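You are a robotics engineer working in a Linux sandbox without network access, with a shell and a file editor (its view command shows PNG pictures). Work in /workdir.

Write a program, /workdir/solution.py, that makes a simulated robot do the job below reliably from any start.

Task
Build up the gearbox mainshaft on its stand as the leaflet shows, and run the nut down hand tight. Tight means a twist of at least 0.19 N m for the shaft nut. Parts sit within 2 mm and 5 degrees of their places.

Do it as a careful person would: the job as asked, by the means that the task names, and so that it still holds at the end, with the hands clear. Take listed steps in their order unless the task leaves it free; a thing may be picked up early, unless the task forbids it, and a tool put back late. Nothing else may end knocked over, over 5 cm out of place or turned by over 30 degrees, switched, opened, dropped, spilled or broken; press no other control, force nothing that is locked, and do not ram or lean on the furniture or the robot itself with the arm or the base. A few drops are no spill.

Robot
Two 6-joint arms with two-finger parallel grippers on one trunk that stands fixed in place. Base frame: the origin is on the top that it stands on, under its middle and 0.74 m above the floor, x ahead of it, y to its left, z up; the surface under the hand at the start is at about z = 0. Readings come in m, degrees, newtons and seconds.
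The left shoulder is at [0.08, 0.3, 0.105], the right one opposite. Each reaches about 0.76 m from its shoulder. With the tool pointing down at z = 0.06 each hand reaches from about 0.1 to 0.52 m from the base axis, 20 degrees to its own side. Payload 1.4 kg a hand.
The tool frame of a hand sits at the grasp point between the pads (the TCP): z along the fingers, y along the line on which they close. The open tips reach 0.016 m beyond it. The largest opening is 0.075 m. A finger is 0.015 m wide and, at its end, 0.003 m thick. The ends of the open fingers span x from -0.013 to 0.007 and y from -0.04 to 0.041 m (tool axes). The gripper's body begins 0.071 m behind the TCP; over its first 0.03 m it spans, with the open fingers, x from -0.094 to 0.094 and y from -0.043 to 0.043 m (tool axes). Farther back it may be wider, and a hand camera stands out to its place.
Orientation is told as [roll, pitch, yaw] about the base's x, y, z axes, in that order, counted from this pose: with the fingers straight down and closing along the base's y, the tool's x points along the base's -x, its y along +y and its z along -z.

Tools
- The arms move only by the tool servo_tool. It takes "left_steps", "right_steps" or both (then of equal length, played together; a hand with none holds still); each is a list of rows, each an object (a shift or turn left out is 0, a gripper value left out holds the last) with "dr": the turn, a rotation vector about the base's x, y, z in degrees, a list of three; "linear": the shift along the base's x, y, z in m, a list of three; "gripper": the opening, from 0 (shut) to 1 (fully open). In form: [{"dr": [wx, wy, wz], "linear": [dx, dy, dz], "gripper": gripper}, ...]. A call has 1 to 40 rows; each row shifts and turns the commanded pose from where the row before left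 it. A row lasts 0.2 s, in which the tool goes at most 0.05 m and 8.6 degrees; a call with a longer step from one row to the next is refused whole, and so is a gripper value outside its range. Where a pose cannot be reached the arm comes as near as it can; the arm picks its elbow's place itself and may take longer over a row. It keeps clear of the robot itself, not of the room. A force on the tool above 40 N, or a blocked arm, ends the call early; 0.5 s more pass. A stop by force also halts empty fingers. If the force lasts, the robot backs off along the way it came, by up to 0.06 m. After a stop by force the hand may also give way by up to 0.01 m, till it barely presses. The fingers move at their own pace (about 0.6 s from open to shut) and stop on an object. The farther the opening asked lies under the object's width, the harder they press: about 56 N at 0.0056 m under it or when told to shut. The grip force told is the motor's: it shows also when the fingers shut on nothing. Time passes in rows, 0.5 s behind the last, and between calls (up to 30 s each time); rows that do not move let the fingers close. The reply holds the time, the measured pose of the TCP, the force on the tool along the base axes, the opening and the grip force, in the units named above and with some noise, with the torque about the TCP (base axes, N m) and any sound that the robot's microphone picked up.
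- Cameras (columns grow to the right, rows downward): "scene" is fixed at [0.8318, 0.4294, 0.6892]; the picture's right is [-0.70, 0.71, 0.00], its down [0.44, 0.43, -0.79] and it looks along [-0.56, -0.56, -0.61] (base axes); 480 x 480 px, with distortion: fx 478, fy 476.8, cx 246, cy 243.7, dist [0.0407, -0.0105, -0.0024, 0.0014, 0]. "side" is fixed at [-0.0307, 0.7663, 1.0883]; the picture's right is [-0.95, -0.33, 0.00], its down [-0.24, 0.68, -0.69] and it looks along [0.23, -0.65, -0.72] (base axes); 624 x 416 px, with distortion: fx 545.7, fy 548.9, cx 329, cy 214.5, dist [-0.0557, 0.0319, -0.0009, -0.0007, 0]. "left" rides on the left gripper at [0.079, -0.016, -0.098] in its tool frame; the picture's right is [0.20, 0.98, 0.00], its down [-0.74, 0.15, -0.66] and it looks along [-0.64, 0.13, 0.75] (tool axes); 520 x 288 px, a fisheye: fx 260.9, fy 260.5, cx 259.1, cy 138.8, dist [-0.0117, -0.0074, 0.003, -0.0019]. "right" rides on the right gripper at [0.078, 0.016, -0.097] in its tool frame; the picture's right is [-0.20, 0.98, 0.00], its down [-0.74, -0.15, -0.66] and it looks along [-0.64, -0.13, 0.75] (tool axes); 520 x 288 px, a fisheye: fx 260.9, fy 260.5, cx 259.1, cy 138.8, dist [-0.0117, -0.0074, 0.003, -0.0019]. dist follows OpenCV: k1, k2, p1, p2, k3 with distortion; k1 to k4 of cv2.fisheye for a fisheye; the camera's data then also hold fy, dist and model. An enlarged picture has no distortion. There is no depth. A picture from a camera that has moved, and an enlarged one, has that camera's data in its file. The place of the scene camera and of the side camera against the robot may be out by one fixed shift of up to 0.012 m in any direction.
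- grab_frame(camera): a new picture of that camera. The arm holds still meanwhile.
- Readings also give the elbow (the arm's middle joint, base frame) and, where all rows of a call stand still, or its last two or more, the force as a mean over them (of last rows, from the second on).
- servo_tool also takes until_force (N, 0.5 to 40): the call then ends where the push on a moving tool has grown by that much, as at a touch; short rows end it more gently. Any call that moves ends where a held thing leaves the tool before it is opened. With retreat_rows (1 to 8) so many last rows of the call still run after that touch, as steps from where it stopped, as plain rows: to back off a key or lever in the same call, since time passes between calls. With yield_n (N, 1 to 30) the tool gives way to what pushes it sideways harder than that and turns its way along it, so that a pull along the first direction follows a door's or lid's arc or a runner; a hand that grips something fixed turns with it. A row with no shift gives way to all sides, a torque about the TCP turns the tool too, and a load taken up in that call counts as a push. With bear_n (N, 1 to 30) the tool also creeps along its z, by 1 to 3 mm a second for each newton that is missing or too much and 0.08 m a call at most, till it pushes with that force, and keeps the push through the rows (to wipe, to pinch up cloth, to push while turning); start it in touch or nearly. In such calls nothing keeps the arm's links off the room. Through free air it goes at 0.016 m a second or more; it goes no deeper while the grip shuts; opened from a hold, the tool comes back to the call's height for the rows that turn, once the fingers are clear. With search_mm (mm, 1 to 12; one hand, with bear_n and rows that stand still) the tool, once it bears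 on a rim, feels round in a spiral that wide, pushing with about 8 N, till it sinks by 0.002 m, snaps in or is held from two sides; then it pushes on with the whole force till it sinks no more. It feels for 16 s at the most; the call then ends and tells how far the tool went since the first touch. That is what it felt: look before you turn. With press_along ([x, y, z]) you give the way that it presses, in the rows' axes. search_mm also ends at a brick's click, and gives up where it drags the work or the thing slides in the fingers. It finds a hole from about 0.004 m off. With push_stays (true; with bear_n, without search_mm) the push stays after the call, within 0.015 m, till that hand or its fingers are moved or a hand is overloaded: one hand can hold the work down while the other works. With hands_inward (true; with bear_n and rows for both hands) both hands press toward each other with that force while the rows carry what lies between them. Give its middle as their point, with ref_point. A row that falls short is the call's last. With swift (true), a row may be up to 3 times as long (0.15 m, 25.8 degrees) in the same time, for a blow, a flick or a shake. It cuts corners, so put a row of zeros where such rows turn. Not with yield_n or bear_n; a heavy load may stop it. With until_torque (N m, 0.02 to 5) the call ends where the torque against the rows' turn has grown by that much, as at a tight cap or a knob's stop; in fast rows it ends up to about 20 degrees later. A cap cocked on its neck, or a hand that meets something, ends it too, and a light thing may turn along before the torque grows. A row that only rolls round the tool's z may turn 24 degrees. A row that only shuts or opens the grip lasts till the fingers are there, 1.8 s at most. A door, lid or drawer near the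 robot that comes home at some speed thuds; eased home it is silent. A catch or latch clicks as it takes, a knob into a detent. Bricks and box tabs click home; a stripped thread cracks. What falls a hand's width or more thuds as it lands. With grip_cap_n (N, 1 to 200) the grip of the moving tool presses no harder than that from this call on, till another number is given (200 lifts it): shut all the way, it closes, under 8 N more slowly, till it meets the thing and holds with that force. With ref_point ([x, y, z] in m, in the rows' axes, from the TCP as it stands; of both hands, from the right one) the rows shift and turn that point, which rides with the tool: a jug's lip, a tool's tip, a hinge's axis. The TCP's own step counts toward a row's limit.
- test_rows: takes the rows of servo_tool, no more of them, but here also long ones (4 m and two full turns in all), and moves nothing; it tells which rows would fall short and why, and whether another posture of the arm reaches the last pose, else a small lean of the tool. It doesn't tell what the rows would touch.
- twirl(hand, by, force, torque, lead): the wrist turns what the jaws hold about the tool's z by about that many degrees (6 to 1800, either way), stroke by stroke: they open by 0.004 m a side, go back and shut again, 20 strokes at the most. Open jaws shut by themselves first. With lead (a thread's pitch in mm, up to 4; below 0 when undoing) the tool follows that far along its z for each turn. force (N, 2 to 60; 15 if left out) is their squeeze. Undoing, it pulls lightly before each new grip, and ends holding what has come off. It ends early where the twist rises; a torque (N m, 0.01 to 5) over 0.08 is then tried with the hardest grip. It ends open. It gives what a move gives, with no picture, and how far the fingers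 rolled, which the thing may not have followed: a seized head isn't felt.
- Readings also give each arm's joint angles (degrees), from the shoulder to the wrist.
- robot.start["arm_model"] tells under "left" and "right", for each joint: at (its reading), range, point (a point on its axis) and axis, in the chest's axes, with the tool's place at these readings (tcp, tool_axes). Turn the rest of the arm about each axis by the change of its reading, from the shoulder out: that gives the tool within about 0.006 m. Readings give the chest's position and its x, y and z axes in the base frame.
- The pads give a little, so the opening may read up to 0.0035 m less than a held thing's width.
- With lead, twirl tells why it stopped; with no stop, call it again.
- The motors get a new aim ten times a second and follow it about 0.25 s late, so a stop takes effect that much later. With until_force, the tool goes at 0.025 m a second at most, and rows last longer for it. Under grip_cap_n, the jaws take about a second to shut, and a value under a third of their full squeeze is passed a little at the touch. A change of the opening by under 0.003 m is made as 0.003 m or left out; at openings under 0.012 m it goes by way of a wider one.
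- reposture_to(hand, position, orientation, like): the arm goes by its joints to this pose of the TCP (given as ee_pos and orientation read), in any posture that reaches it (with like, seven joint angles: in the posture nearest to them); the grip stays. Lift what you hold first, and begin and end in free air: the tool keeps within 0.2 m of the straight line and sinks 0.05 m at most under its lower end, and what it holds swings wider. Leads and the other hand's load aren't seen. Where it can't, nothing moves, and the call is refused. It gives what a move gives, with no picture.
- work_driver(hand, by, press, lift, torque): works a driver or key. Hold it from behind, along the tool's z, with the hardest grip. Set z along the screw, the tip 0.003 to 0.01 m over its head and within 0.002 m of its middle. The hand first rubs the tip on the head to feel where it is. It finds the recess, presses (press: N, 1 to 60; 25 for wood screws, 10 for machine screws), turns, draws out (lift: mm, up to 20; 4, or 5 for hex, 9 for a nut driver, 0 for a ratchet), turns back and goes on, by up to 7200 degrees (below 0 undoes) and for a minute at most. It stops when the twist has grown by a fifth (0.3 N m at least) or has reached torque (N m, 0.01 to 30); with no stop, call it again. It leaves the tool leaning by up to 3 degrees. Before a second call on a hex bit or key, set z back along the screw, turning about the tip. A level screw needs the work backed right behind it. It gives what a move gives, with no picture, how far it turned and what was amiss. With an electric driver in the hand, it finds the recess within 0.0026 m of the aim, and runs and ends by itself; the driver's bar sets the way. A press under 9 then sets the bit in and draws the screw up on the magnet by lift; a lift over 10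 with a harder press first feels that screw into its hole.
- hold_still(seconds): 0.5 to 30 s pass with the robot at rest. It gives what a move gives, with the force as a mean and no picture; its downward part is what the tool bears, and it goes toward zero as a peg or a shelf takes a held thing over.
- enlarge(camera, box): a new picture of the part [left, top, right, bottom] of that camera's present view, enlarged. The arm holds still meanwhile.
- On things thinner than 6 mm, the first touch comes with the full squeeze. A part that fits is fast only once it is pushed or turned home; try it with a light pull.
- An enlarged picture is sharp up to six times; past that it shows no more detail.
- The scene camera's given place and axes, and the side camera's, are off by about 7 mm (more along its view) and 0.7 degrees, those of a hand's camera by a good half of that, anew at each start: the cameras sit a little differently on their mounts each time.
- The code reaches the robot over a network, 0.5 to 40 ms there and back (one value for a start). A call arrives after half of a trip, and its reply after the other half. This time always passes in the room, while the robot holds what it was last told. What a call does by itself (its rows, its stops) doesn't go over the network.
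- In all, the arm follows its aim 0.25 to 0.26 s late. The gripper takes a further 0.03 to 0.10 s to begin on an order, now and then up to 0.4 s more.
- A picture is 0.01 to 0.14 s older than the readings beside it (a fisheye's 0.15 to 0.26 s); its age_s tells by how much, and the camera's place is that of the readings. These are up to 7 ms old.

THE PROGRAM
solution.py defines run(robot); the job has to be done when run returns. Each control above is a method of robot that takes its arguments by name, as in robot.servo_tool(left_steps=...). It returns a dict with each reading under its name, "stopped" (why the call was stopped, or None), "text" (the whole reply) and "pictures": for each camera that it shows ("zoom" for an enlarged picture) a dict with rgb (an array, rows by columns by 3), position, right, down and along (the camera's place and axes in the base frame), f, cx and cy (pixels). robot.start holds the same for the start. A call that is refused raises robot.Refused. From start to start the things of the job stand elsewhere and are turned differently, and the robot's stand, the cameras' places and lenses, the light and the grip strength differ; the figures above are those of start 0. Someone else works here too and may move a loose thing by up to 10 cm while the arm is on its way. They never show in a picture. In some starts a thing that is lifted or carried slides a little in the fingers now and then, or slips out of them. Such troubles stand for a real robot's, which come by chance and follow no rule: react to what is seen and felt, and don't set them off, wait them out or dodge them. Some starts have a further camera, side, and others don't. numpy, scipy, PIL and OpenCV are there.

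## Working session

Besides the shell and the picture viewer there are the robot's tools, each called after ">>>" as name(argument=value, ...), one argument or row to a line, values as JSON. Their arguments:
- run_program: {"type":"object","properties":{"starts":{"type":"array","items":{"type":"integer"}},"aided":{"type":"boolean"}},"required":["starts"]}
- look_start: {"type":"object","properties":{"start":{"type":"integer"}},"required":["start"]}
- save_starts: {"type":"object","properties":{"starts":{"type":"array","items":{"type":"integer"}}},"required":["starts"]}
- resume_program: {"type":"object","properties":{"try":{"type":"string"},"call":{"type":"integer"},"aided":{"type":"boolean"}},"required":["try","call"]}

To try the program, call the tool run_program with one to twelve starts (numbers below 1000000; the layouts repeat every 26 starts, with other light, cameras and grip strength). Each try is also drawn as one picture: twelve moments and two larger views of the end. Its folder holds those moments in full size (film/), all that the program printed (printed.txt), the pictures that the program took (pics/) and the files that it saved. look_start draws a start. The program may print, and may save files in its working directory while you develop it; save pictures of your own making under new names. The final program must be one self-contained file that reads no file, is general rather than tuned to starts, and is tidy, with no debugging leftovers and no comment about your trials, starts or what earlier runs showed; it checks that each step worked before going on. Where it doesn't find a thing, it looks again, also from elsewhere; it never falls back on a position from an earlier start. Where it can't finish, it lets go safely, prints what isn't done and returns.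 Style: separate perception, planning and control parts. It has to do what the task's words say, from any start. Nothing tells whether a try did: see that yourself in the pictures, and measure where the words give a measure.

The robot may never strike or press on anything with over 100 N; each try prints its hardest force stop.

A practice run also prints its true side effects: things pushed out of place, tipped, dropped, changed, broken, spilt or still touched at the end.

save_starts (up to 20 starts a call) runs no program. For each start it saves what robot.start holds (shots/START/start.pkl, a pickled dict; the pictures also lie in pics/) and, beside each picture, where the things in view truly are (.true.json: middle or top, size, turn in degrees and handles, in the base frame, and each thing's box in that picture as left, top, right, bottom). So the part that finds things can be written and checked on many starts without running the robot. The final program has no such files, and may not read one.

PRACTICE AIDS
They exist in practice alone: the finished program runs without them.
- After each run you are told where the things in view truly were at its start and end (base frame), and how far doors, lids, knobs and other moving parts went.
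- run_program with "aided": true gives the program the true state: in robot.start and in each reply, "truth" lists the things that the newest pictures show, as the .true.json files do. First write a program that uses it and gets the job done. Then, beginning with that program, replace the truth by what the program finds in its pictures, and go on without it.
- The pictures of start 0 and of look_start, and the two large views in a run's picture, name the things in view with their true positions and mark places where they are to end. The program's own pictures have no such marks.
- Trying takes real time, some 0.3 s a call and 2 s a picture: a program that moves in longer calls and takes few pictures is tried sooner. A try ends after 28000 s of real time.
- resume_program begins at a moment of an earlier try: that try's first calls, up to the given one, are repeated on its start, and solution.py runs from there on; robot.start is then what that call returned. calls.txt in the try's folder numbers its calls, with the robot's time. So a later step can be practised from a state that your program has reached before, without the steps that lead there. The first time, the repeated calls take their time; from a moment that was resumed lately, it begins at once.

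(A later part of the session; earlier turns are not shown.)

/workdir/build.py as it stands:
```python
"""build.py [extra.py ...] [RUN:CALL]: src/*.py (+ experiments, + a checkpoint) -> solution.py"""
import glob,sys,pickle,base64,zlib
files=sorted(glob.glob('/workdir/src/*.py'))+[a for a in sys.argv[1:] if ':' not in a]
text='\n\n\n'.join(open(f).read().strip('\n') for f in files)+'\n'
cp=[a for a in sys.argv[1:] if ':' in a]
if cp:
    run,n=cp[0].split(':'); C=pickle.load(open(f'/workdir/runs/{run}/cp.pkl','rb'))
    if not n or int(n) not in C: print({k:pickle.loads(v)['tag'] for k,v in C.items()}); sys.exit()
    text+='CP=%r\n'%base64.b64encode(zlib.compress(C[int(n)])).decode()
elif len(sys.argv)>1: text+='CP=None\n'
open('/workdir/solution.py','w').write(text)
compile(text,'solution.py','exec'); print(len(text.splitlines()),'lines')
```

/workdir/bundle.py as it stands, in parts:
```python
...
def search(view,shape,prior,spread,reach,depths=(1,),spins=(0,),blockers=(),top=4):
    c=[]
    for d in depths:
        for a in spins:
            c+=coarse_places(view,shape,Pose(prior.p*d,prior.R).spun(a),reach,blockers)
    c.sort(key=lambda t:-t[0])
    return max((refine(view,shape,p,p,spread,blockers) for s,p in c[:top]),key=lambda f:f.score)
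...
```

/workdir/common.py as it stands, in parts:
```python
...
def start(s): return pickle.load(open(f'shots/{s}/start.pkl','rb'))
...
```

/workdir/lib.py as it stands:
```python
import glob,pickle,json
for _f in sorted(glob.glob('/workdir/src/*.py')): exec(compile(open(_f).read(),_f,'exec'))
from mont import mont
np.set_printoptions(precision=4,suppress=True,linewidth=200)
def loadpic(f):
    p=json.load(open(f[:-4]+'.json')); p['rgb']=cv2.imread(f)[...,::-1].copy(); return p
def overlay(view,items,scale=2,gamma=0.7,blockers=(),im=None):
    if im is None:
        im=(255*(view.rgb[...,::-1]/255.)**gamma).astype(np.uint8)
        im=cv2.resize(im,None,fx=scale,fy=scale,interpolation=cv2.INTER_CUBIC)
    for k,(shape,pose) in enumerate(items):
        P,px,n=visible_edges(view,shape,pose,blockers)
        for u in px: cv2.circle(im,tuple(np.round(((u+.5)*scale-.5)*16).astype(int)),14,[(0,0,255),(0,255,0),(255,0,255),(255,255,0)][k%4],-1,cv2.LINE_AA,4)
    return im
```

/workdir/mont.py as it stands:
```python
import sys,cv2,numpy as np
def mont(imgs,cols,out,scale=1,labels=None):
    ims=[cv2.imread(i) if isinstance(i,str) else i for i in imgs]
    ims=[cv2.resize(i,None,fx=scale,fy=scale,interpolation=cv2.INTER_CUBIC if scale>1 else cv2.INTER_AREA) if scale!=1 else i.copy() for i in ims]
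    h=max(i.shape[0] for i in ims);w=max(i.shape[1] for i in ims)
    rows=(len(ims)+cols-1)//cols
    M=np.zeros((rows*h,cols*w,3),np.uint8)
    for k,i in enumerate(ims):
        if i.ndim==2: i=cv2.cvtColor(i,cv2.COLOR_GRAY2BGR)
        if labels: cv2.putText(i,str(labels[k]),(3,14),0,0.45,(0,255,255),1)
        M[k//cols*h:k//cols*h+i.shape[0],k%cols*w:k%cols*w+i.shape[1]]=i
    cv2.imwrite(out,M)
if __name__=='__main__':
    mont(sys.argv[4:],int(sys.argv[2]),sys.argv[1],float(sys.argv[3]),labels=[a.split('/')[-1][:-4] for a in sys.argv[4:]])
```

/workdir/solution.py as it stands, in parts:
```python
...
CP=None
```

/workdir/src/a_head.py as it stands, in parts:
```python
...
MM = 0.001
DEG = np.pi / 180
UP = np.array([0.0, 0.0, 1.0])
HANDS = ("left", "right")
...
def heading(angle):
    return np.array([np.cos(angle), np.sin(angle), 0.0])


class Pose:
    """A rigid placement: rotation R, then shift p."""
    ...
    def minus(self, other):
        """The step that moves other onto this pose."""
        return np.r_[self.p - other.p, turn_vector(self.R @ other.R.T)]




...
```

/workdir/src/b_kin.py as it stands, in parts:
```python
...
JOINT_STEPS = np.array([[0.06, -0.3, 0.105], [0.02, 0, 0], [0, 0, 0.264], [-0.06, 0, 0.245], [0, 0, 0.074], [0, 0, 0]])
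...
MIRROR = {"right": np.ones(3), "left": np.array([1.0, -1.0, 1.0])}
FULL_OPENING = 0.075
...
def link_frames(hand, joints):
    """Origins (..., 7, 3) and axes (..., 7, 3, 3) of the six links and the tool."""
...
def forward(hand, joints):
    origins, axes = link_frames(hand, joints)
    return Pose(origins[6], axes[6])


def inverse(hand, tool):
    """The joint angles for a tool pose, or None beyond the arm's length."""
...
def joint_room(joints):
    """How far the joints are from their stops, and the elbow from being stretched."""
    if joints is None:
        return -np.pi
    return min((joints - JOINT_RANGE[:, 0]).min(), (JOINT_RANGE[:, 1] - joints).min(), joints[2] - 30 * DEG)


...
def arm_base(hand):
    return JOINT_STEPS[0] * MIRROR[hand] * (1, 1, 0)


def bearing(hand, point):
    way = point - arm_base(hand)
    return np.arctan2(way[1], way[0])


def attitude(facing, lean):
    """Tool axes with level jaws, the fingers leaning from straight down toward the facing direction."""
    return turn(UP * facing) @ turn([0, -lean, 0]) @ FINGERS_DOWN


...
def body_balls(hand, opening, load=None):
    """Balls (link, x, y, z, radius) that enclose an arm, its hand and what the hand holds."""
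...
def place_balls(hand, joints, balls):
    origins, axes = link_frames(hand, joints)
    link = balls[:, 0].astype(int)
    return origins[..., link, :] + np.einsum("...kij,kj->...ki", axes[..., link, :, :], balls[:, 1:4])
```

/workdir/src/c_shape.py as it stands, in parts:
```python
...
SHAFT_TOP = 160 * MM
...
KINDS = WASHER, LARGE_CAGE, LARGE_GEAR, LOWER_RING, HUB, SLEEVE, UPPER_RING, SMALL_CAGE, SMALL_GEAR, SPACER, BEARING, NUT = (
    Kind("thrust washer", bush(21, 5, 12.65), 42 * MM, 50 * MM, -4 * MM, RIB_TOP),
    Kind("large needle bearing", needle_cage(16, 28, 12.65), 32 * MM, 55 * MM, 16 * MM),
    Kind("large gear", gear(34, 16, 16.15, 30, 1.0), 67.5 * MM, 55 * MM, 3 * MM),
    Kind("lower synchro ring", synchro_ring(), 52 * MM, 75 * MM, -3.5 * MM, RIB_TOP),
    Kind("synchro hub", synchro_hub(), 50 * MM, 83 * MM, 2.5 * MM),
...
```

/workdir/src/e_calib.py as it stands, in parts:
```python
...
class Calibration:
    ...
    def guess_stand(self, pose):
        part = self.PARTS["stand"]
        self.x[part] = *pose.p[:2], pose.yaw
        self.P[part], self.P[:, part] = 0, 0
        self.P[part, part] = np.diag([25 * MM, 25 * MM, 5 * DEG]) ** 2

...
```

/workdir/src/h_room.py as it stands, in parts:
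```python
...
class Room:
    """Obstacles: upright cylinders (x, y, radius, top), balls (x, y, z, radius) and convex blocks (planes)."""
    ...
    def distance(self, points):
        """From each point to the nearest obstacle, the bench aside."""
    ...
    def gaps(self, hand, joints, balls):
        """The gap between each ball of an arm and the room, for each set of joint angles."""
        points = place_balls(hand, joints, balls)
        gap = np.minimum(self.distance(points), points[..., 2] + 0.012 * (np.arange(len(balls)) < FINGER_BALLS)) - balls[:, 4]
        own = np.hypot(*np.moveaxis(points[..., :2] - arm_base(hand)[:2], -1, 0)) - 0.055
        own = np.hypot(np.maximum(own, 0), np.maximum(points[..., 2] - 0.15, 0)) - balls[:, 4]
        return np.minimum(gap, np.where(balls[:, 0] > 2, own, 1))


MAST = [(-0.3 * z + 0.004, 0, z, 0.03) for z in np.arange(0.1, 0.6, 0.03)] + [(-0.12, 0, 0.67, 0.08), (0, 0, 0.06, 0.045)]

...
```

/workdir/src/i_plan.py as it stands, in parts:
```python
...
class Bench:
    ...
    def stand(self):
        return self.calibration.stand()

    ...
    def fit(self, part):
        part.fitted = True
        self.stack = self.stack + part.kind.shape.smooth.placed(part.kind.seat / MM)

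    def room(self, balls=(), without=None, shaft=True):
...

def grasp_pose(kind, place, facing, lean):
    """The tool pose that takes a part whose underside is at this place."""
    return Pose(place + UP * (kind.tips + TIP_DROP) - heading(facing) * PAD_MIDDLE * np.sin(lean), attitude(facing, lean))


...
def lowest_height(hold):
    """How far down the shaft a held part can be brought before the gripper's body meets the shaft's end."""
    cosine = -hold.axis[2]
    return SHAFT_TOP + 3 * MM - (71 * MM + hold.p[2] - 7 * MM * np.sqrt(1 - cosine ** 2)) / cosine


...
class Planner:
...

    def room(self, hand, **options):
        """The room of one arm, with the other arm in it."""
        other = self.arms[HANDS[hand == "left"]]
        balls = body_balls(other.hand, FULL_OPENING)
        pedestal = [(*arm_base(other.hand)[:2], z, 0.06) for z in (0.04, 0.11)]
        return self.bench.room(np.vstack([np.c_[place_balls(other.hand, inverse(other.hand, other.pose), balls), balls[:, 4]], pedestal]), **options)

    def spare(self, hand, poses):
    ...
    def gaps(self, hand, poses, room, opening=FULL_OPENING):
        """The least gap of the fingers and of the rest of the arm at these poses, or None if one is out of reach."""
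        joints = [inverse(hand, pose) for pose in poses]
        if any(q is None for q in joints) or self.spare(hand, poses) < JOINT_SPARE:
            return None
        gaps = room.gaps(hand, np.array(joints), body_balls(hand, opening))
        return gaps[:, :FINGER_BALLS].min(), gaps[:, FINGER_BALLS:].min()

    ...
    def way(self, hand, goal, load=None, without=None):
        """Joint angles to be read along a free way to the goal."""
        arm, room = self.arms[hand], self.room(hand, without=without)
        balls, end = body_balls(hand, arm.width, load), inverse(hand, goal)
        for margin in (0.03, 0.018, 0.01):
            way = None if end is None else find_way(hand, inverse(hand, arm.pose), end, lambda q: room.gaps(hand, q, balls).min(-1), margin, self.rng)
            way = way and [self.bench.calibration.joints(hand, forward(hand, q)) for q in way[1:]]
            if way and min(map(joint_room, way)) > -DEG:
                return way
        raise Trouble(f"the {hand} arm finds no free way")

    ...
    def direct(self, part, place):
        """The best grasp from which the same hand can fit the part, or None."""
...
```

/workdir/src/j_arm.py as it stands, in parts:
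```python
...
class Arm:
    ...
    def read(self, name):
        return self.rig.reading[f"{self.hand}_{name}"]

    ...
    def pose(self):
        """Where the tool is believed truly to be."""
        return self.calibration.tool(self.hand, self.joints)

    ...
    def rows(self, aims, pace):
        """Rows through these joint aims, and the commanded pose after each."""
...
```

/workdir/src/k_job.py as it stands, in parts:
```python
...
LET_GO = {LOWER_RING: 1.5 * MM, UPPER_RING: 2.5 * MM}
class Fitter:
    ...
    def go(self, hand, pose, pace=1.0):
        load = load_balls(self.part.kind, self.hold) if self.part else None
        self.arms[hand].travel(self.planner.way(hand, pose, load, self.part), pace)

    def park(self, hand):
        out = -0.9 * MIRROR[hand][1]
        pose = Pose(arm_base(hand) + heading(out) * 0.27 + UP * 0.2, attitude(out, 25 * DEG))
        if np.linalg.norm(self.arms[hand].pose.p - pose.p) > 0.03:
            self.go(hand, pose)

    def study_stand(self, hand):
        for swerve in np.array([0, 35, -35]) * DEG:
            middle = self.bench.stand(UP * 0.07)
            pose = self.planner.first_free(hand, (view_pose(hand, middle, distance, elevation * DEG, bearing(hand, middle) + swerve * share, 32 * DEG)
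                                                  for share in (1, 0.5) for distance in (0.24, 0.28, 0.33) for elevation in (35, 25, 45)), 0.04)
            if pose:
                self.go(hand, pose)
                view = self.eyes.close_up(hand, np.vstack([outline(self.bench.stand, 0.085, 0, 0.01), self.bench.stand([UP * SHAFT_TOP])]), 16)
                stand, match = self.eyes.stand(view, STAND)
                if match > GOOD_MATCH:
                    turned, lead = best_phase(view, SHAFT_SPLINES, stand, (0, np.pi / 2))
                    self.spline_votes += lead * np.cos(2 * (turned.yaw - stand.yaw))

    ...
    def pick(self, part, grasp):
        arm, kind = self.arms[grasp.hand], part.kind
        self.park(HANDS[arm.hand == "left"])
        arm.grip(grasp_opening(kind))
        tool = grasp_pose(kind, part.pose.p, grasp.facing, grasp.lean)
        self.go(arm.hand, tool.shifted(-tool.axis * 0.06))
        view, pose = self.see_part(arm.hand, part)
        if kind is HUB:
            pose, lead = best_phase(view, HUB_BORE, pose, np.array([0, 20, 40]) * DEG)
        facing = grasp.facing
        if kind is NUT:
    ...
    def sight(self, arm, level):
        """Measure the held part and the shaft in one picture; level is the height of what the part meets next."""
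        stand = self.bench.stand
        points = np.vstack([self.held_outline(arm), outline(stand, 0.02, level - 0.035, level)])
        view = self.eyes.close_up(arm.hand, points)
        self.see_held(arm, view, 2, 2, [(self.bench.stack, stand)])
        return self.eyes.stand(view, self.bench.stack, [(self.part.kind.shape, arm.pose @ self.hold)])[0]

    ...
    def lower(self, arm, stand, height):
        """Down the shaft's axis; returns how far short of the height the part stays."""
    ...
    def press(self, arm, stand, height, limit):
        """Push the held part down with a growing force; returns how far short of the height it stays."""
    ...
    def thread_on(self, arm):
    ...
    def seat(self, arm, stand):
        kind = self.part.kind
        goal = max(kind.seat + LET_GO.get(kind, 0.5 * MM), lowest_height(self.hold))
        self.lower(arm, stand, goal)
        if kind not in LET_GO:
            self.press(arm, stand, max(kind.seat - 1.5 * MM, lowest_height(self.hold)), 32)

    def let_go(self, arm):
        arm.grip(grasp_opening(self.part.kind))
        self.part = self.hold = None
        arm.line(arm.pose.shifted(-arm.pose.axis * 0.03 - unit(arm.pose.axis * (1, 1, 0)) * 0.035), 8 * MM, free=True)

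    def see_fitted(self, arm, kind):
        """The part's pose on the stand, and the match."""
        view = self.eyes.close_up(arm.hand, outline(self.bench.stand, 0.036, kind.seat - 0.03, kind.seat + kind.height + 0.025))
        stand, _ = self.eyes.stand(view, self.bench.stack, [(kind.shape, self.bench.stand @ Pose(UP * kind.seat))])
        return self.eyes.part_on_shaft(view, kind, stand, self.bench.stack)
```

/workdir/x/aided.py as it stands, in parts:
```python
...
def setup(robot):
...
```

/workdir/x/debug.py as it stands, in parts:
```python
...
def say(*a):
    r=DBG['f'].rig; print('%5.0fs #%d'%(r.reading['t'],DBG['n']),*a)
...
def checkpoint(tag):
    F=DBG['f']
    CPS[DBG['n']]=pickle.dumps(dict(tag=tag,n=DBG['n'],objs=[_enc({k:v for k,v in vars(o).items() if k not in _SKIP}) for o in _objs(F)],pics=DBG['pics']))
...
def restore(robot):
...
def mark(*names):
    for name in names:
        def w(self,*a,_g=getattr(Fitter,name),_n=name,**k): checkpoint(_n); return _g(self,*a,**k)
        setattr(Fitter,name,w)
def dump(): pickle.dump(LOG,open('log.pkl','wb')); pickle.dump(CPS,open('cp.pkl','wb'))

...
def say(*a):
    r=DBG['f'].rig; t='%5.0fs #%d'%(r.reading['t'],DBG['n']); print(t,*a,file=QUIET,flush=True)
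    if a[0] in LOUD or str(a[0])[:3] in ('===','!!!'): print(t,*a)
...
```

```bash
cd /workdir && python3 mont.py v/a.png 4 0.6 runs/013_start1/o0186.jpg runs/013_start1/o0300.jpg runs/013_start1/o0360.jpg runs/013_start1/o0433.jpg runs/013_start1/o0476.jpg runs/013_start1/o0545.jpg runs/013_start1/o0614.jpg; grep -E "stand |held" runs/013_start1/trace.txt | awk '{print $2,$3,$4,$5}' | tr '\n' ';'
```

```text
#9 stand 0.71 n=751;#12 stand 0.66 n=756;#15 stand 0.61 n=697;#20 stand 0.71 n=684;#23 stand 0.65 n=686;#26 stand 0.67 n=759;#46 held_part 0.58 [;#49 held_part 0.53 [;#49 stand 0.83 n=76;#52 held_part 0.56 [-0.;#52 stand 0.85 n=69;#69 held_part 0.53 [-0.1;#69 stand 0.75 n=190;#98 stand 0.48 n=321;#125 held_part 0.49 [;#128 held_part 0.44 [;#128 stand 0.50 n=105;#131 held_part 0.45 [-0.1;#131 stand 0.88 n=71;#149 held_part 0.39 [0.1;#149 stand 0.69 n=349;#186 stand 0.59 n=447;#201 held_part 0.51 [1.3;#204 held_part 0.49 [;#204 stand 0.81 n=62;#210 held_part 0.50 [-0.;#210 stand 0.85 n=65;#223 held_part 0.50 [-0.1;#223 stand 0.68 n=312;#248 stand 0.41 n=321;#269 held_part 0.56 [0.6;#272 held_part 0.54 [-0.1;#272 stand 0.66 n=141;#294 held_part 0.53 [;#294 stand 0.35 n=162;#300 stand 0.46 n=479;#322 held_part 0.41 [;#325 held_part 0.44 [-0.;#325 stand 0.66 n=170;#329 held_part 0.42 [-0.1;#329 stand 0.64 n=135;#341 held_part 0.39 [;#341 stand 0.48 n=571;#360 stand 0.48 n=274;#380 held_part 0.52 [-0.2;#383 held_part 0.57 [;#383 stand 0.52 n=201;#396 held_part 0.56 [-0.;#396 stand 0.55 n=156;#409 held_part 0.57 [-0.;#409 stand 0.38 n=207;#433 stand 0.50 n=357;#449 held_part 0.64 [;#452 held_part 0.64 [;#452 stand 0.58 n=391;#463 held_part 0.57 [-0.1;#463 stand 0.57 n=521;#476 stand 0.60 n=649;#500 held_part 0.45 [-0.1;#503 held_part 0.51 [-0.1;#503 stand 0.43 n=490;#545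 stand 0.52 n=902;#578 held_part 0.62 [1.;#581 held_part 0.53 [-0.1;#581 stand 0.39 n=408;#586 held_part 0.54 [-0.1;#586 stand 0.40 n=395;#595 held_part 0.54 [-0.;#595 stand 0.45 n=771;#614 stand 0.51 n=740;
```

View /workdir/v/a.png

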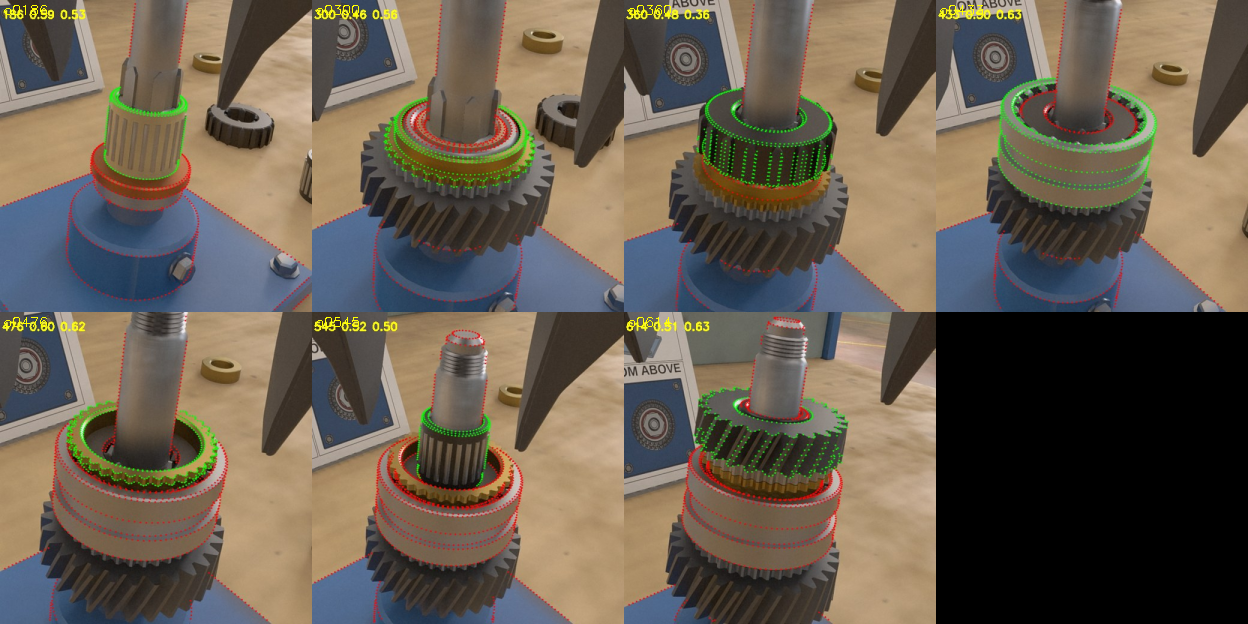

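```bash
cd /workdir && python3 - <<'E'
p='src/i_plan.py'; s=open(p).read()
s=s.replace('''    def room(self, hand, **options):
        """The room of one arm, with the other arm in it."""
        other = self.arms[HANDS[hand == "left"]]
        balls = body_balls(other.hand, FULL_OPENING)
        pedestal = [(*arm_base(other.hand)[:2], z, 0.06) for z in (0.04, 0.11)]
        return self.bench.room(np.vstack([np.c_[place_balls(other.hand, inverse(other.hand, other.pose), balls), balls[:, 4]], pedestal]), **options)
''','''    def room(self, hand, parked=True, **options):
        """The room of one arm, with the other arm in it: parked, or where it is now."""
        other = other_hand(hand)
        balls = body_balls(other, FULL_OPENING)
        joints = inverse(other, parking_pose(other) if parked else self.arms[other].pose)
        pedestal = [(*arm_base(other)[:2], z, 0.06) for z in (0.04, 0.11)]
        return self.bench.room(np.vstack([np.c_[place_balls(other, joints, balls), balls[:, 4]], pedestal]), **options)
''')
s=s.replace("self.room(hand, without=without)","self.room(hand, False, without=without)")
s=s.replace('''def grasp_pose(''','''def other_hand(hand):
    return HANDS[hand == "left"]


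def parking_pose(hand):
    out = -0.9 * MIRROR[hand][1]
    return Pose(arm_base(hand) + heading(out) * 0.27 + UP * 0.2, attitude(out, 25 * DEG))


def grasp_pose(''')
s=s.replace("(71 * MM + hold.p[2] - 7 * MM","(66 * MM + hold.p[2] - 7 * MM")
open(p,'w').write(s)
p='src/k_job.py'; s=open(p).read()
a=s.index("        out = -0.9"); b=s.index("    def study_stand")
s=s[:a]+'''        if np.linalg.norm(self.arms[hand].pose.p - parking_pose(hand).p) > 0.03:
            self.go(hand, parking_pose(hand))

'''+s[b:]
s=s.replace('HANDS[arm.hand == "left"]','other_hand(arm.hand)')
s=s.replace('''        self.lower(arm, stand, goal)
        if kind not in LET_GO:
            self.press(arm, stand, max(kind.seat - 1.5 * MM, lowest_height(self.hold)), 32)
''','''        self.lower(arm, stand, goal)
        if kind not in LET_GO and kind is not NUT:
            self.press(arm, stand, max(kind.seat - 1.5 * MM, lowest_height(self.hold) + 2 * MM), 32)
''')
s=s.replace("kind.seat + LET_GO.get(kind, 0.5 * MM), lowest","kind.seat + LET_GO.get(kind, 3 * MM if kind is NUT else 0.5 * MM), lowest")
open(p,'w').write(s)
E
cat > x/all.py <<'E'
mark('pick','thread_on','seat','let_go')
def run(robot):
    try:
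        F=restore(robot) if CP else setup(robot)
        if F.part:
            part=F.part; arm=min(F.arms.values(),key=lambda a:np.linalg.norm(a.pose.p-F.bench.stand.p)); F.let_go(arm); F.see_fitted(arm,part.kind); F.bench.fit(part)
        for kind in KINDS:
            part=F.bench.parts[kind]
            if part.fitted: continue
            g=F.planner.direct(part,part.pose.p)
            say('=====',kind.name,g and (g.hand,round((g.facing-bearing(g.hand,part.pose.p))/DEG),round(g.lean/DEG),round(g.cost,1)))
            arm=F.arms[g.hand]; F.pick(part,g); F.thread_on(arm)
            if kind is NUT: break
            F.let_go(arm); F.see_fitted(arm,kind); F.bench.fit(part)
        checkpoint('end'); F.sight(arm,SHAFT_TOP)
    finally: dump()
E
python3 build.py x/debug.py x/aided.py x/all.py 013_start1:610
```

```text
1657 lines
```

>>> resume_program(
  try="013_start1",
  call=610,
  aided=true,
)

```text
start 1: the program crashed; ended at 608 s after 55 calls; force stops 0; side effects: none; picture: runs/014_start1/film.png
truly, at the start (base frame, m): thrust washer middle [0.244, 0.272, 0.019], turned -114.0 degrees; large needle bearing middle [0.097, -0.115, 0.014], turned -39.0 degrees; large gear middle [0.13, -0.001, 0.014], turned 38.0 degrees; synchro ring middle [0.209, 0.195, 0.02], turned -114.0 degrees; synchro hub middle [0.354, -0.161, 0.008], turned 88.0 degrees; selector sleeve middle [0.382, 0.086, 0.012], turned 53.0 degrees; synchro ring middle [0.174, 0.118, 0.02], turned -114.0 degrees; small needle bearing middle [0.274, -0.137, 0.013], turned -97.0 degrees; small gear middle [0.277, -0.275, 0.013], turned -65.0 degrees; spacer middle [0.466, -0.265, 0.006], turned -123.0 degrees; ball bearing middle [0.164, -0.206, 0.007],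 turned 2.0 degrees; shaft nut middle [0.34, 0.256, 0.008], turned -38.0 degrees; parts board middle [0.209, 0.195, 0.008], turned -114.0 degrees; leaflet middle [0.552, 0.095, 0.133], turned -88.0 degrees
truly, at the end (base frame, m): thrust washer middle [0.3, 0.0, 0.053], turned 140.0 degrees; large needle bearing middle [0.3, 0.0, 0.069], turned 4.0 degrees; large gear middle [0.3, 0.0, 0.069], turned 63.0 degrees; synchro ring middle [0.3, 0.0, 0.079], turned -61.0 degrees; synchro hub middle [0.3, 0.0, 0.091], turned 90.0 degrees; selector sleeve middle [0.3, 0.0, 0.09], turned 10.0 degrees; synchro ring middle [0.3, 0.0, 0.103], turned -57.0 degrees; small needle bearing middle [0.3, 0.0, 0.112], turned -85.0 degrees; small gear middle [0.3, 0.0, 0.112], turned -47.0 degrees; spacer middle [0.3, 0.0, 0.131], turned -77.0 degrees; ball bearing middle [0.164, -0.206, 0.007], turned 2.0 degrees; shaft nut middle [0.34, 0.256, 0.008], turned -38.0 degrees; parts board middle [0.209, 0.195, 0.008], turned -114.0 degrees; leaflet middle [0.552, 0.095, 0.133], turned -88.0 degrees
  558s #614 see_fitted small gear 0.63 [ 0.4  0.2 -0.3] mm [-0.1 -0.1 -0. ] deg yaw 4.6
  558s #614 ===== spacer ('right', 0, 25, np.float64(0.6))
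  606s #663 see_fitted spacer 0.69 [ 0.3  0.1 -0. ] mm [-0. -0. -0.] deg yaw 0.0
  606s #663 ===== ball bearing ('right', -60, 25, np.float64(0.6))
  608s #665 SHORT right hand would fall short: row 12 (row 12: the arm would meet the robot's body; short by 0.003 m and 1.0 degrees; no clear posture reaches the last pose from here; it does with the tool turned by [-13.0, 4.0, -6.0] degrees about the base axes)
Traceback (most recent call last):
  File "solution.py", line 1652, in run
    arm=F.arms[g.hand]; F.pick(part,g); F.thread_on(arm)
                        ~~~~~~^^^^^^^^
  File "solution.py", line 1598, in w
    def w(self,*a,_g=getattr(Fitter,name),_n=name,**k): checkpoint(_n); return _g(self,*a,**k)
                                                                               ~~^^^^^^^^^^^^^
  File "solution.py", line 1398, in pick
    self.go(arm.hand, tool.shifted(-tool.axis * 0.06))
    ~~~~~~~^^^^^^^^^^^^^^^^^^^^^^^^^^^^^^^^^^^^^^^^^^^
  File "solution.py", line 1366, in go
    self.arms[hand].travel(self.planner.way(hand, pose, load, self.part), pace)
    ~~~~~~~~~~~~~~~~~~~~~~^^^^^^^^^^^^^^^^^^^^^^^^^^^^^^^^^^^^^^^^^^^^^^^^^^^^^
  File "solution.py", line 1274, in travel
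    stop = self.run(way[:-1] + [way[-1] + self.sag + np.where(far, 0.8, 0.5) * self.play * np.sign(last)], pace, rest=1, check=True)
  File "solution.py", line 1566, in run_
    r=_run(self,*a,**k); LOG[-1]['aim']=self.aim; LOG[-1]['by']=sys._getframe(1).f_code.co_name; return r
  File "solution.py", line 1255, in run
    raise Trouble(f"the {self.hand} arm cannot go that way")
<run_path>.Trouble: the right arm cannot go that way
```

```bash
cd /workdir && cat > x/self.py <<'E'
import pickle,re
def run(robot):
    F=Fitter(robot); F.calibration.guess_stand(Pose((.3,0,0))); rng=np.random.default_rng(int(robot.start['left_ee_pos'][0]*1e4)); out=[]
    for h in HANDS: F.park(h)
    for k in range(700):
        h=HANDS[k%2]; arm=F.arms[h]; s=MIRROR[h][1]
        while 1:
            near=k%5<4
            az=rng.uniform(-1.3,1.9)*s if near else rng.uniform(.9,2)*s; r=rng.uniform(.07,.25) if near else rng.uniform(.15,.45)
            P=Pose(arm_base(h)+heading(az)*r+UP*rng.uniform(.02,.14),attitude(az+rng.uniform(-1.7,1.7),rng.uniform(0,.7)))
            q=inverse(h,P)
            if joint_room(q)>3*DEG: break
        mid=inverse(h,Pose(arm_base(h)+heading(az if near else az*.5)*.3+UP*.15,attitude(az if near else az*.5,.4)))
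        qs=np.vstack([np.linspace(arm.aim,mid,9)[1:],np.linspace(mid,q,31)[1:]]); last=arm.command; rows=[]
        for x in qs:
            T=forward(h,x); d=T.minus(last); last=T; rows.append({'linear':d[:3].tolist(),'dr':(d[3:]/DEG).tolist()})
        t=robot.test_rows(**{h+'_steps':rows})['text']; out.append((h,qs,t))
    pickle.dump(out,open('self.pkl','wb'))
E
python3 build.py x/self.py
```

```text
1541 lines
```

>>> run_program(
  starts=[1],
)

```text
start 1: the program ran to its end; ended at 37 s after 704 calls; force stops 0; side effects: none; picture: runs/015_start1/film.png
truly, at the start (base frame, m): thrust washer middle [0.244, 0.272, 0.019], turned -114.0 degrees; large needle bearing middle [0.097, -0.115, 0.014], turned -39.0 degrees; large gear middle [0.13, -0.001, 0.014], turned 38.0 degrees; synchro ring middle [0.209, 0.195, 0.02], turned -114.0 degrees; synchro hub middle [0.354, -0.161, 0.008], turned 88.0 degrees; selector sleeve middle [0.382, 0.086, 0.012], turned 53.0 degrees; synchro ring middle [0.174, 0.118, 0.02], turned -114.0 degrees; small needle bearing middle [0.274, -0.137, 0.013], turned -97.0 degrees; small gear middle [0.277, -0.275, 0.013], turned -65.0 degrees; spacer middle [0.466, -0.265, 0.006], turned -123.0 degrees; ball bearing middle [0.164, -0.206, 0.007], turned 2.0 degrees; shaft nut middle [0.34, 0.256, 0.008], turned -38.0 degrees; parts board middle [0.209, 0.195, 0.008], turned -114.0 degrees; leaflet middle [0.552, 0.095, 0.133], turned -88.0 degrees
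truly, at the end (base frame, m): thrust washer middle [0.244, 0.272, 0.019], turned -114.0 degrees; large needle bearing middle [0.097, -0.115, 0.014], turned -39.0 degrees; large gear middle [0.13, -0.001, 0.014], turned 38.0 degrees; synchro ring middle [0.209, 0.195, 0.02], turned -114.0 degrees; synchro hub middle [0.354, -0.161, 0.008], turned 88.0 degrees; selector sleeve middle [0.382, 0.086, 0.012], turned 53.0 degrees; synchro ring middle [0.174, 0.118, 0.02], turned -114.0 degrees; small needle bearing middle [0.274, -0.137, 0.013], turned -97.0 degrees; small gear middle [0.277, -0.275, 0.013], turned -65.0 degrees; spacer middle [0.466, -0.265, 0.006], turned -123.0 degrees; ball bearing middle [0.164, -0.206, 0.007], turned 2.0 degrees; shaft nut middle [0.34, 0.256, 0.008], turned -38.0 degrees; parts board middle [0.209, 0.195, 0.008], turned -114.0 degrees
```

```bash
cd /workdir && cat > t29.py <<'E'
from lib import *
import re,collections
D=pickle.load(open('runs/015_start1/self.pkl','rb'))
print(collections.Counter(re.sub(r'[-\d.]+','#',t)[:130] for h,qs,t in D).most_common(8))
X=[];Y=[];H=[]
for h,qs,t in D:
    m=re.search(r'fall short: rows? (\d+)',t); k=int(m.group(1))-1 if m else len(qs)
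    if m and k<9: continue
    if m: X.append(qs[k]);Y.append(1);H.append(h)
    X.append(qs[k-1]);Y.append(0);H.append(h)
X=np.array(X);Y=np.array(Y);H=np.array(H); print(len(X),Y.sum())
room=Room([],MAST)
G=np.array([room.gaps(h,q,body_balls(h,.075)) for h,q in zip(H,X)])
g=G.min(1)/MM
print('fail gap pct',np.percentile(g[Y==1],[0,10,50,90,99,100]),'ok',np.percentile(g[Y==0],[0,10,50,90]))
print(collections.Counter(G[Y==1].argmin(1).tolist()))
pickle.dump((X,Y,H),open('selfxy.pkl','wb'))
for i in np.flatnonzero(Y==1)[np.argsort(-g[Y==1])][:25]:
    B=body_balls(H[i],.075); P=place_balls(H[i],X[i],B); O,A=link_frames(H[i],X[i]); cam=P[19]
    print(H[i],np.round(X[i]/DEG),round(g[i]),G[i].argmin(),'cam r,z',np.round(np.r_[np.hypot(*(cam-arm_base(H[i]))[:2]),cam[2]]/MM),'in link1',np.round(A[1].T@(cam-O[1])/MM),'tcp',np.round(O[6]/MM))
E
python3 t29.py
```

```text
[('every row is in reach', 474), ('right hand would fall short: row #, #, #, #, #, #, #, #, #, #, #, #, #, #, #, #, #, #, #, #, #, #, #, #, #, #, #, #, #, #, # (row ', 21), ('left hand would fall short: row #, #, #, #, #, #, #, #, #, #, #, #, #, #, #, #, #, #, #, #, #, #, #, #, #, #, #, #, #, #, # (row #', 20), ("right hand would fall short: row #, # (row #: the arm would meet the robot's body; short by # m and # degrees; no clear posture re", 15), ("left hand would fall short: row #, #, #, #, #, # (row #: the arm would meet the robot's body; short by # m and # degrees; no clear", 12), ("left hand would fall short: row # (row #: the arm would meet the robot's body; short by # m and # degrees; no clear posture reache", 10), ("right hand would fall short: row #, #, #, # (row #: the arm would meet the robot's body; short by # m and # degrees; no clear post", 9), ("left hand would fall short: row #, #, #, #, #, #,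 #, #, #, # (row #: the arm would meet the robot's body; short by # m and # degre", 9)]
834 180
fail gap pct [-22.     -14.8465  -1.4792  12.2376  27.173   36.666 ] ok [-22.      -0.7391  26.2304  78.07  ]
Counter({19: 82, 8: 32, 9: 27, 13: 8, 1: 5, 7: 5, 0: 4, 6: 3, 2: 3, 12: 3, 21: 2, 14: 2, 11: 1, 10: 1, 20: 1, 4: 1})
left [ 19. -35. 131.  76.  90.  -2.] 37 19 cam r,z [ 13. 209.] in link1 [ 47. -12.  94.] tcp [161. 267. 111.]
left [ 89. -28. 137.  68. 106.  76.] 30 8 cam r,z [179. 151.] in link1 [ 128. -111.  -17.] tcp [ 67. 151.  69.]
left [ 76. -31. 139.  64.  88. -48.] 26 19 cam r,z [100. 167.] in link1 [61. 84. 35.] tcp [119. 171.  68.]
left [ 73. -40. 133.  74.  88. -12.] 26 19 cam r,z [  8. 198.] in link1 [44.  8. 85.] tcp [ 96. 195. 109.]
left [-52. -37. 135.  75.  87. -22.] 22 9 cam r,z [ 30. 195.] in link1 [40. 30. 83.] tcp [119. 385.  98.]
right [-59. -34. 144.  63.  94.  38.] 22 9 cam r,z [102. 150.] in link1 [49. 90. 21.] tcp [ 135. -394.   52.]
right [-45. -39. 133.  77.  88. -17.] 21 8 cam r,z [ 22. 205.] in link1 [ 43. -21.  95.] tcp [ 124. -374.  110.]
left [-74. -47. 134.  74.  85. -14.] 20 19 cam r,z [ 15. 192.] in link1 [42. 10. 83.] tcp [ 95. 403. 119.]
right [ 58. -29. 142.  64.  91.  55.] 19 9 cam r,z [144. 162.] in link1 [ 86. 116.  18.] tcp [  99. -173.   54.]
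right [ 14. -35. 133.  69.  88. -10.] 18 19 cam r,z [ 22. 190.] in link1 [50. -5. 69.] tcp [ 190. -270.  103.]
left [ 29. -34. 134.  68.  88. -12.] 16 19 cam r,z [ 23. 188.] in link1 [48.  9. 68.] tcp [177. 240.  98.]
right [-67. -33. 135.  70.  87. -20.] 15 19 cam r,z [ 32. 187.] in link1 [ 45. -25.  69.] tcp [ 103. -416.   93.]
left [-24. -37. 149.  62. 120.  75.] 15 8 cam r,z [143.  93.] in link1 [ 68. -86. -66.] tcp [158. 393.  42.]
right [ 46. -43. 150.  61. 118.  65.] 15 9 cam r,z [125.  99.] in link1 [ 48.  85. -52.] tcp [ 177. -240.   47.]
right [-70. -34. 149.  61.  61. -79.] 13 8 cam r,z [122.  88.] in link1 [ 48. -82. -53.] tcp [ 144. -405.   34.]
left [-59. -51. 133.  67.  84.  -9.] 13 19 cam r,z [  3. 185.] in link1 [51. -2. 64.] tcp [138. 411. 135.]
left [ 64. -50. 133.  70.  79. -20.] 13 19 cam r,z [ 17. 185.] in link1 [47. 17. 68.] tcp [ 99. 181. 129.]
right [ 89. -12. 120.  58.  89. -17.] 13 12 cam r,z [123. 187.] in link1 [116. -22.  58.] tcp [ 74. -66. 101.]
left [ 86.  -7. 113.  60.  79. -38.] 12 13 cam r,z [174. 193.] in link1 [155.  55.  70.] tcp [ 74.  33. 114.]
left [-21. -35. 143.  65.  94.  58.] 12 8 cam r,z [143. 159.] in link1 [  83. -116.    9.] tcp [186. 322.  59.]
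left [  2. -37. 147.  60.  79. -51.] 12 19 cam r,z [ 89. 127.] in link1 [30. 79.  5.] tcp [184. 297.  41.]
right [ 52. -40. 143.  66.  73. -54.] 11 19 cam r,z [ 88. 141.] in link1 [ 43. -76.  11.] tcp [ 126. -191.   68.]
right [-16. -35. 143.  65.  96.  56.] 11 9 cam r,z [136. 154.] in link1 [ 76. 111.   7.] tcp [ 184. -317.   57.]
right [ 22. -35. 141.  68.  80. -61.] 11 8 cam r,z [112. 157.] in link1 [ 61. -95.  20.] tcp [ 181. -261.   66.]
left [ 89. -47. 149.  63. 113.  53.] 11 8 cam r,z [103. 114.] in link1 [ 33. -84. -23.] tcp [ 94. 184.  55.]
```

```bash
cd /workdir && cat > t30.py <<'E'
from lib import *
from scipy.optimize import minimize
X,Y,H=pickle.load(open('selfxy.pkl','rb'))
# mirror all to right arm
P=[];L=[]
for h,q in zip(H,X):
    O,A=link_frames('right',q); P.append((O,A))
O=np.array([p[0] for p in P]);A=np.array([p[1] for p in P])
B=body_balls('right',.075); hand=B[:,0]>=3; pts=place_balls('right',X,B)[:,hand]; rad=B[hand,4]
base=arm_base('right')
def seg(p,a,b):
    d=b-a; t=np.clip(((p-a[:,None])*d[:,None]).sum(-1)/(d*d).sum(-1)[:,None],0,1); return np.linalg.norm(p-a[:,None]-t[...,None]*d[:,None],axis=-1)
up=seg(pts,O[:,1],O[:,2])-rad
cyl=np.hypot(np.maximum(np.hypot(*np.moveaxis(pts[...,:2]-base[:2],-1,0))-.055,0),np.maximum(pts[...,2]-.15,0))-rad
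mast=np.array([Room([],MAST).distance(place_balls(h,q,body_balls(h,.075)))-B[:,4] for h,q in zip(H,X)]).min(1)
edge=np.r_[False,Y[:-1]==1]  # last ok row before a failing one
far=mast>.02
for R in (.025,.03,.035,.04,.045):
    g=np.minimum((up-R).min(1),cyl.min(1))/MM
    print(R,'fail',np.percentile(g[(Y==1)&far],[0,10,50,90,97,100]).round(),'edge ok',np.percentile(g[edge&far],[0,10,50,90,100]).round())
print('mast fail',np.sort(mast[(Y==1)&~far]/MM).round(),'\nok',np.sort(mast[(Y==0)&~far]/MM).round())
g=np.minimum((up-.035),cyl)/MM
for b in range(g.shape[1]):
    m=(g.argmin(1)==b)&far
    if m.sum()>3: print(b,np.round(B[hand][b]*[1,1e3,1e3,1e3,1e3]),'fail',np.sort(g[m&(Y==1),b]).round()[-6:],'ok',np.sort(g[m&(Y==0),b]).round()[:6])
E
python3 t30.py
```

```text
0.025 fail [-22. -16.  -1.  11.  15.  30.] edge ok [-22. -12.   4.  16.  36.]
0.03 fail [-22. -16.  -2.  11.  15.  30.] edge ok [-22. -12.   3.  16.  36.]
0.035 fail [-22. -16.  -3.  11.  15.  30.] edge ok [-22. -12.   1.  16.  36.]
0.04 fail [-22. -16.  -7.   7.  15.  26.] edge ok [-22. -13.  -2.  13.  32.]
0.045 fail [-23. -18.  -9.   4.  10.  21.] edge ok [-22. -15.  -5.   9.  27.]
mast fail [-16. -15. -13.  -9.  -9.  -9.  -7.  -7.  -7.  -6.  -5.  -5.  -5.  -5.  -4.  -3.  -3.  -3.  -3.  -3.  -2.  -2.  -2.  -2.  -2.  -2.  -1.  -1.  -1.   1.   2.   2.   2.   3.   3.   4.   4.   4.   5.
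   6.   6.   7.   8.   9.  12.  13.] 
ok [-11.  -6.  -6.  -5.  -4.  -2.  -2.  -1.  -1.  -0.  -0.   0.   0.   1.   1.   1.   2.   2.   2.   2.   2.   3.   3.   3.   3.   4.   4.   4.   5.   5.   5.   6.   6.   6.   6.   6.   7.   7.   7.
   8.   8.   8.   8.   9.   9.   9.  10.  10.  10.  10.  11.  12.  12.  13.  13.  13.  14.  14.  15.  16.  16.  16.  17.  18.  19.  19.  19.]
8 [  6.  -8.  48. -46.  17.] fail [11. 11. 11. 11. 11. 13.] ok [-12.  -5.  -4.  -3.  -2.  -2.]
9 [  6.  -8. -48. -46.  17.] fail [12. 15. 15. 19. 22. 30.] ok [-6. -3. -3. -2. -1. -1.]
10 [  6. -38.  46. -44.  18.] fail [7.] ok [ 13.  27.  71. 107.]
11 [  6. -38. -46. -44.  18.] fail [] ok [40. 52. 60. 63.]
14 [  6. -24. -24. -88.  25.] fail [-2.  2.] ok [4. 7. 9.]
19 [   6.   87.   17. -111.   22.] fail [ 0.  4.  5. 11. 12. 26.] ok [-22. -22. -20. -19. -19. -17.]
24 [  3. -10.   0.  10.  50.] fail [] ok [150. 177. 177. 177. 177. 178.]
```

```bash
cd /workdir && python3 - <<'E'
p='src/h_room.py'; s=open(p).read()
a=s.index("        own = np.hypot(*np.moveaxis"); b=s.index("MAST =")
s=s[:a]+'''        return np.minimum(gap, np.where(balls[:, 0] > 3, own_distance(hand, joints, points) - balls[:, 4], 1))


def own_distance(hand, joints, points):
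    """From each point to the arm's own pedestal and upper arm."""
    aside = np.linalg.norm(points[..., :2] - arm_base(hand)[:2], axis=-1) - 0.06
    origins, axes = link_frames(hand, joints)
    local = (points - origins[..., None, 1, :]) @ axes[..., 1, :, :]
    local[..., 2] -= np.clip(local[..., 2], 0, JOINT_STEPS[2, 2])
    return np.minimum(np.hypot(np.maximum(aside, 0), np.maximum(points[..., 2] - 0.15, 0)), np.linalg.norm(local, axis=-1) - 0.05)


'''+s[b:]
s=s.replace("0, z, 0.03) for z in np.arange(0.1, 0.6, 0.03)] + [(-0.12, 0, 0.67, 0.08), (0, 0, 0.06, 0.045)]","0, z, 0.036) for z in np.arange(0.1, 0.6, 0.03)] + [(-0.12, 0, 0.67, 0.08), (0, 0, 0.06, 0.05)]")
open(p,'w').write(s)
E
python3 build.py x/debug.py x/aided.py x/all.py 014_start1:; head -3 runs/014_start1/calls.txt; tail -2 runs/014_start1/calls.txt
```

```text
{610: 'let_go', 614: 'pick', 642: 'thread_on', 647: 'seat', 659: 'let_go', 663: 'pick'}
1 0.1 s enlarge
2 0.3 s enlarge
3 0.4 s test_rows
664 607.9 s servo_tool
665 607.9 s test_rows
```

```bash
cd /workdir && python3 build.py x/debug.py x/aided.py x/all.py 014_start1:663
```

```text
1664 lines
```

>>> resume_program(
  try="014_start1",
  call=663,
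  aided=true,
)

```text
start 1: the program crashed; ended at 670 s after 64 calls; force stops 0; side effects: ms nut is still touched; picture: runs/016_start1/film.png
truly, at the start (base frame, m): thrust washer middle [0.244, 0.272, 0.019], turned -114.0 degrees; large needle bearing middle [0.097, -0.115, 0.014], turned -39.0 degrees; large gear middle [0.13, -0.001, 0.014], turned 38.0 degrees; synchro ring middle [0.209, 0.195, 0.02], turned -114.0 degrees; synchro hub middle [0.354, -0.161, 0.008], turned 88.0 degrees; selector sleeve middle [0.382, 0.086, 0.012], turned 53.0 degrees; synchro ring middle [0.174, 0.118, 0.02], turned -114.0 degrees; small needle bearing middle [0.274, -0.137, 0.013], turned -97.0 degrees; small gear middle [0.277, -0.275, 0.013], turned -65.0 degrees; spacer middle [0.466, -0.265, 0.006], turned -123.0 degrees; ball bearing middle [0.164, -0.206, 0.007], turned 2.0 degrees; shaft nut middle [0.34, 0.256, 0.008], turned -38.0 degrees; parts board middle [0.209, 0.195, 0.008], turned -114.0 degrees; leaflet middle [0.552, 0.095, 0.133], turned -88.0 degrees
truly, at the end (base frame, m): large gear middle [0.3, 0.0, 0.069], turned 63.0 degrees; selector sleeve middle [0.3, 0.0, 0.09], turned 10.0 degrees; synchro ring middle [0.3, 0.0, 0.103], turned -57.0 degrees; small needle bearing middle [0.3, 0.0, 0.112], turned -85.0 degrees; small gear middle [0.3, 0.0, 0.112], turned -47.0 degrees; spacer middle [0.3, 0.0, 0.131], turned -77.0 degrees; ball bearing middle [0.3, 0.0, 0.144], turned 89.0 degrees; shaft nut middle [0.34, 0.257, 0.008], turned -38.0 degrees; parts board middle [0.209, 0.195, 0.008], turned -114.0 degrees; leaflet middle [0.552, 0.095, 0.133], turned -88.0 degrees
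  606s #663 ===== ball bearing ('right', -80, 25, np.float64(1.0))
  649s #708 see_fitted ball bearing 0.75 [ 0.3  0.3 -0.1] mm [ 0.2  0.  -0. ] deg yaw -0.0
  649s #708 ===== shaft nut ('left', 0, 30, np.float64(0.3))
Traceback (most recent call last):
  File "solution.py", line 1659, in run
    arm=F.arms[g.hand]; F.pick(part,g); F.thread_on(arm)
                        ~~~~~~^^^^^^^^
  File "solution.py", line 1605, in w
    def w(self,*a,_g=getattr(Fitter,name),_n=name,**k): checkpoint(_n); return _g(self,*a,**k)
                                                                               ~~^^^^^^^^^^^^^
  File "solution.py", line 1428, in pick
    raise Trouble(f"the fingers did not close on the {kind.name}")
<run_path>.Trouble: the fingers did not close on the shaft nut
```

```bash
cd /workdir && cut -c1-130 runs/016_start1/trace.txt | tail -32; ls runs/016_start1/o07*; python3 mont.py v/a.png 3 0.8 $(ls runs/016_start1/o07*|tail -3)
```

```text
  620s #677 settle True n=4 [ 0.2  0.2 -0.5] mm [ 0.4 -0.1  0.5] deg
  622s #678 grip 0.0 -> 46.0 54N
  624s #680 line [-1.9 -1.7 -1. ] mm [-0.2  0.3  0.2] deg F[ 0.4 -0.4 -2.3]
  624s #681 held_part 0.80 [ 0.3 -0.1 -0. ] mm [0. 0. 0.] deg
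  630s #684 held_part 0.77 [-0.1 -0.   0.1] mm [ 0. -0.  0.] deg
  630s #684 stand 0.61 n=305 local-global top [0.3 0.6 0.8] tilt [0.1 0.2]
  632s #686 line [ 0.7  0.3 -0.9] mm [-0.2  0.2 -0.1] deg F[1.4 2.7 1. ]
  632s #686 settle True n=0 [0.6 0.2 0.1] mm [-0.2  0.2 -0.1] deg
  634s #688 line [ 0.1 -0.4 -4. ] mm [-0.6  0.5 -0. ] deg F[1.9 3.  0.9]
  636s #690 line [-0.7 -1.5  4.9] mm [ 0.1 -0.2 -0. ] deg F[1.2 1.8 6. ]
  636s #690 lower to 137.5 short 4.9
  637s #692 bear 4N [-0.3 -1.7 -2.8] mm [ 0.1 -0.2  0. ] deg F[0.4 1.3 8.6] T[-0.1  0.1 -0. ]
  638s #694 bear 4N [-0.3 -1.7 -0.1] mm [ 0.3 -0.3  0. ] deg F[ 1.   1.1 10.1] T[-0. -0. -0.]
  640s #696 bear 8N [ 0.  -1.6 -1. ] mm [ 0.2 -0.3 -0. ] deg F[-0.4  0.6 10.5] T[-0.1  0.  -0. ]
  641s #698 bear 12N [-0.1 -2.2 -1.3] mm [-0.  -0.2 -0. ] deg F[ 0.5  0.7 13.9] T[ 0. -0.  0.]
  642s #700 bear 16N [-0.  -2.5 -1.4] mm [-0.2 -0.3  0. ] deg F[ 0.8  0.4 16.8] T[ 0. -0. -0.]
  643s #702 bear 20N [-0.6 -4.1 -2.9] mm [-0.6 -0.  -0.1] deg F[-0.5 -0.6 20.6] T[0. 0. 0.]
  645s #704 bear 0N [ 0.1 -1.7  2.7] mm [ 0.2 -0.3  0. ] deg F[-1.2 -0.4  0.9] T[-0.1 -0.  -0. ]
  645s #704 press to 135.5 short 0.0
  646s #705 grip 63.0 -> 62.7 0N
  649s #707 line [ 1.2  2.2 -3. ] mm [-0.1  0.1 -0. ] deg F[2.4 3.5 2.1]
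  649s #708 stand 0.52 n=604 local-global top [-0.1 -1.4 -0.7] tilt [-0. -0.]
  649s #708 see_fitted ball bearing 0.75 [ 0.3  0.3 -0.1] mm [ 0.2  0.  -0. ] deg yaw -0.0
  649s #708 ===== shaft nut ('left', 0, 30, np.float64(0.3))
  655s #711 grip 51.0 -> 51.3 0N
  658s #714 loose_part shaft nut 0.66 d=[4.6 0.2 1.8] tilt [-0.1 -0.3]
  661s #716 line [-0.8  0.8 -2.3] mm [-0.1  0.4 -0.3] deg F[-2.4 -1.4 -0.3]
  661s #717 loose_part shaft nut 0.71 d=[-1.7  2.   0.1] tilt [-0.1 -0.1]
  661s #717 settle True n=0 [ 0.  -0.5  1.3] mm [-0.1  0.4 -0.3] deg
  663s #719 line [ 1.7  0.5 -1.6] mm [-0.3 -0.4 -0.1] deg F[0.3 1.2 1.8]
  668s #726 settle True n=7 [ 0.3 -0.2 -0.5] mm [ 0.2 -0.2  0.1] deg
  670s #727 grip 0.0 -> 33.4 54N
runs/016_start1/o0708.jpg
runs/016_start1/o0714.jpg
runs/016_start1/o0717.jpg
```

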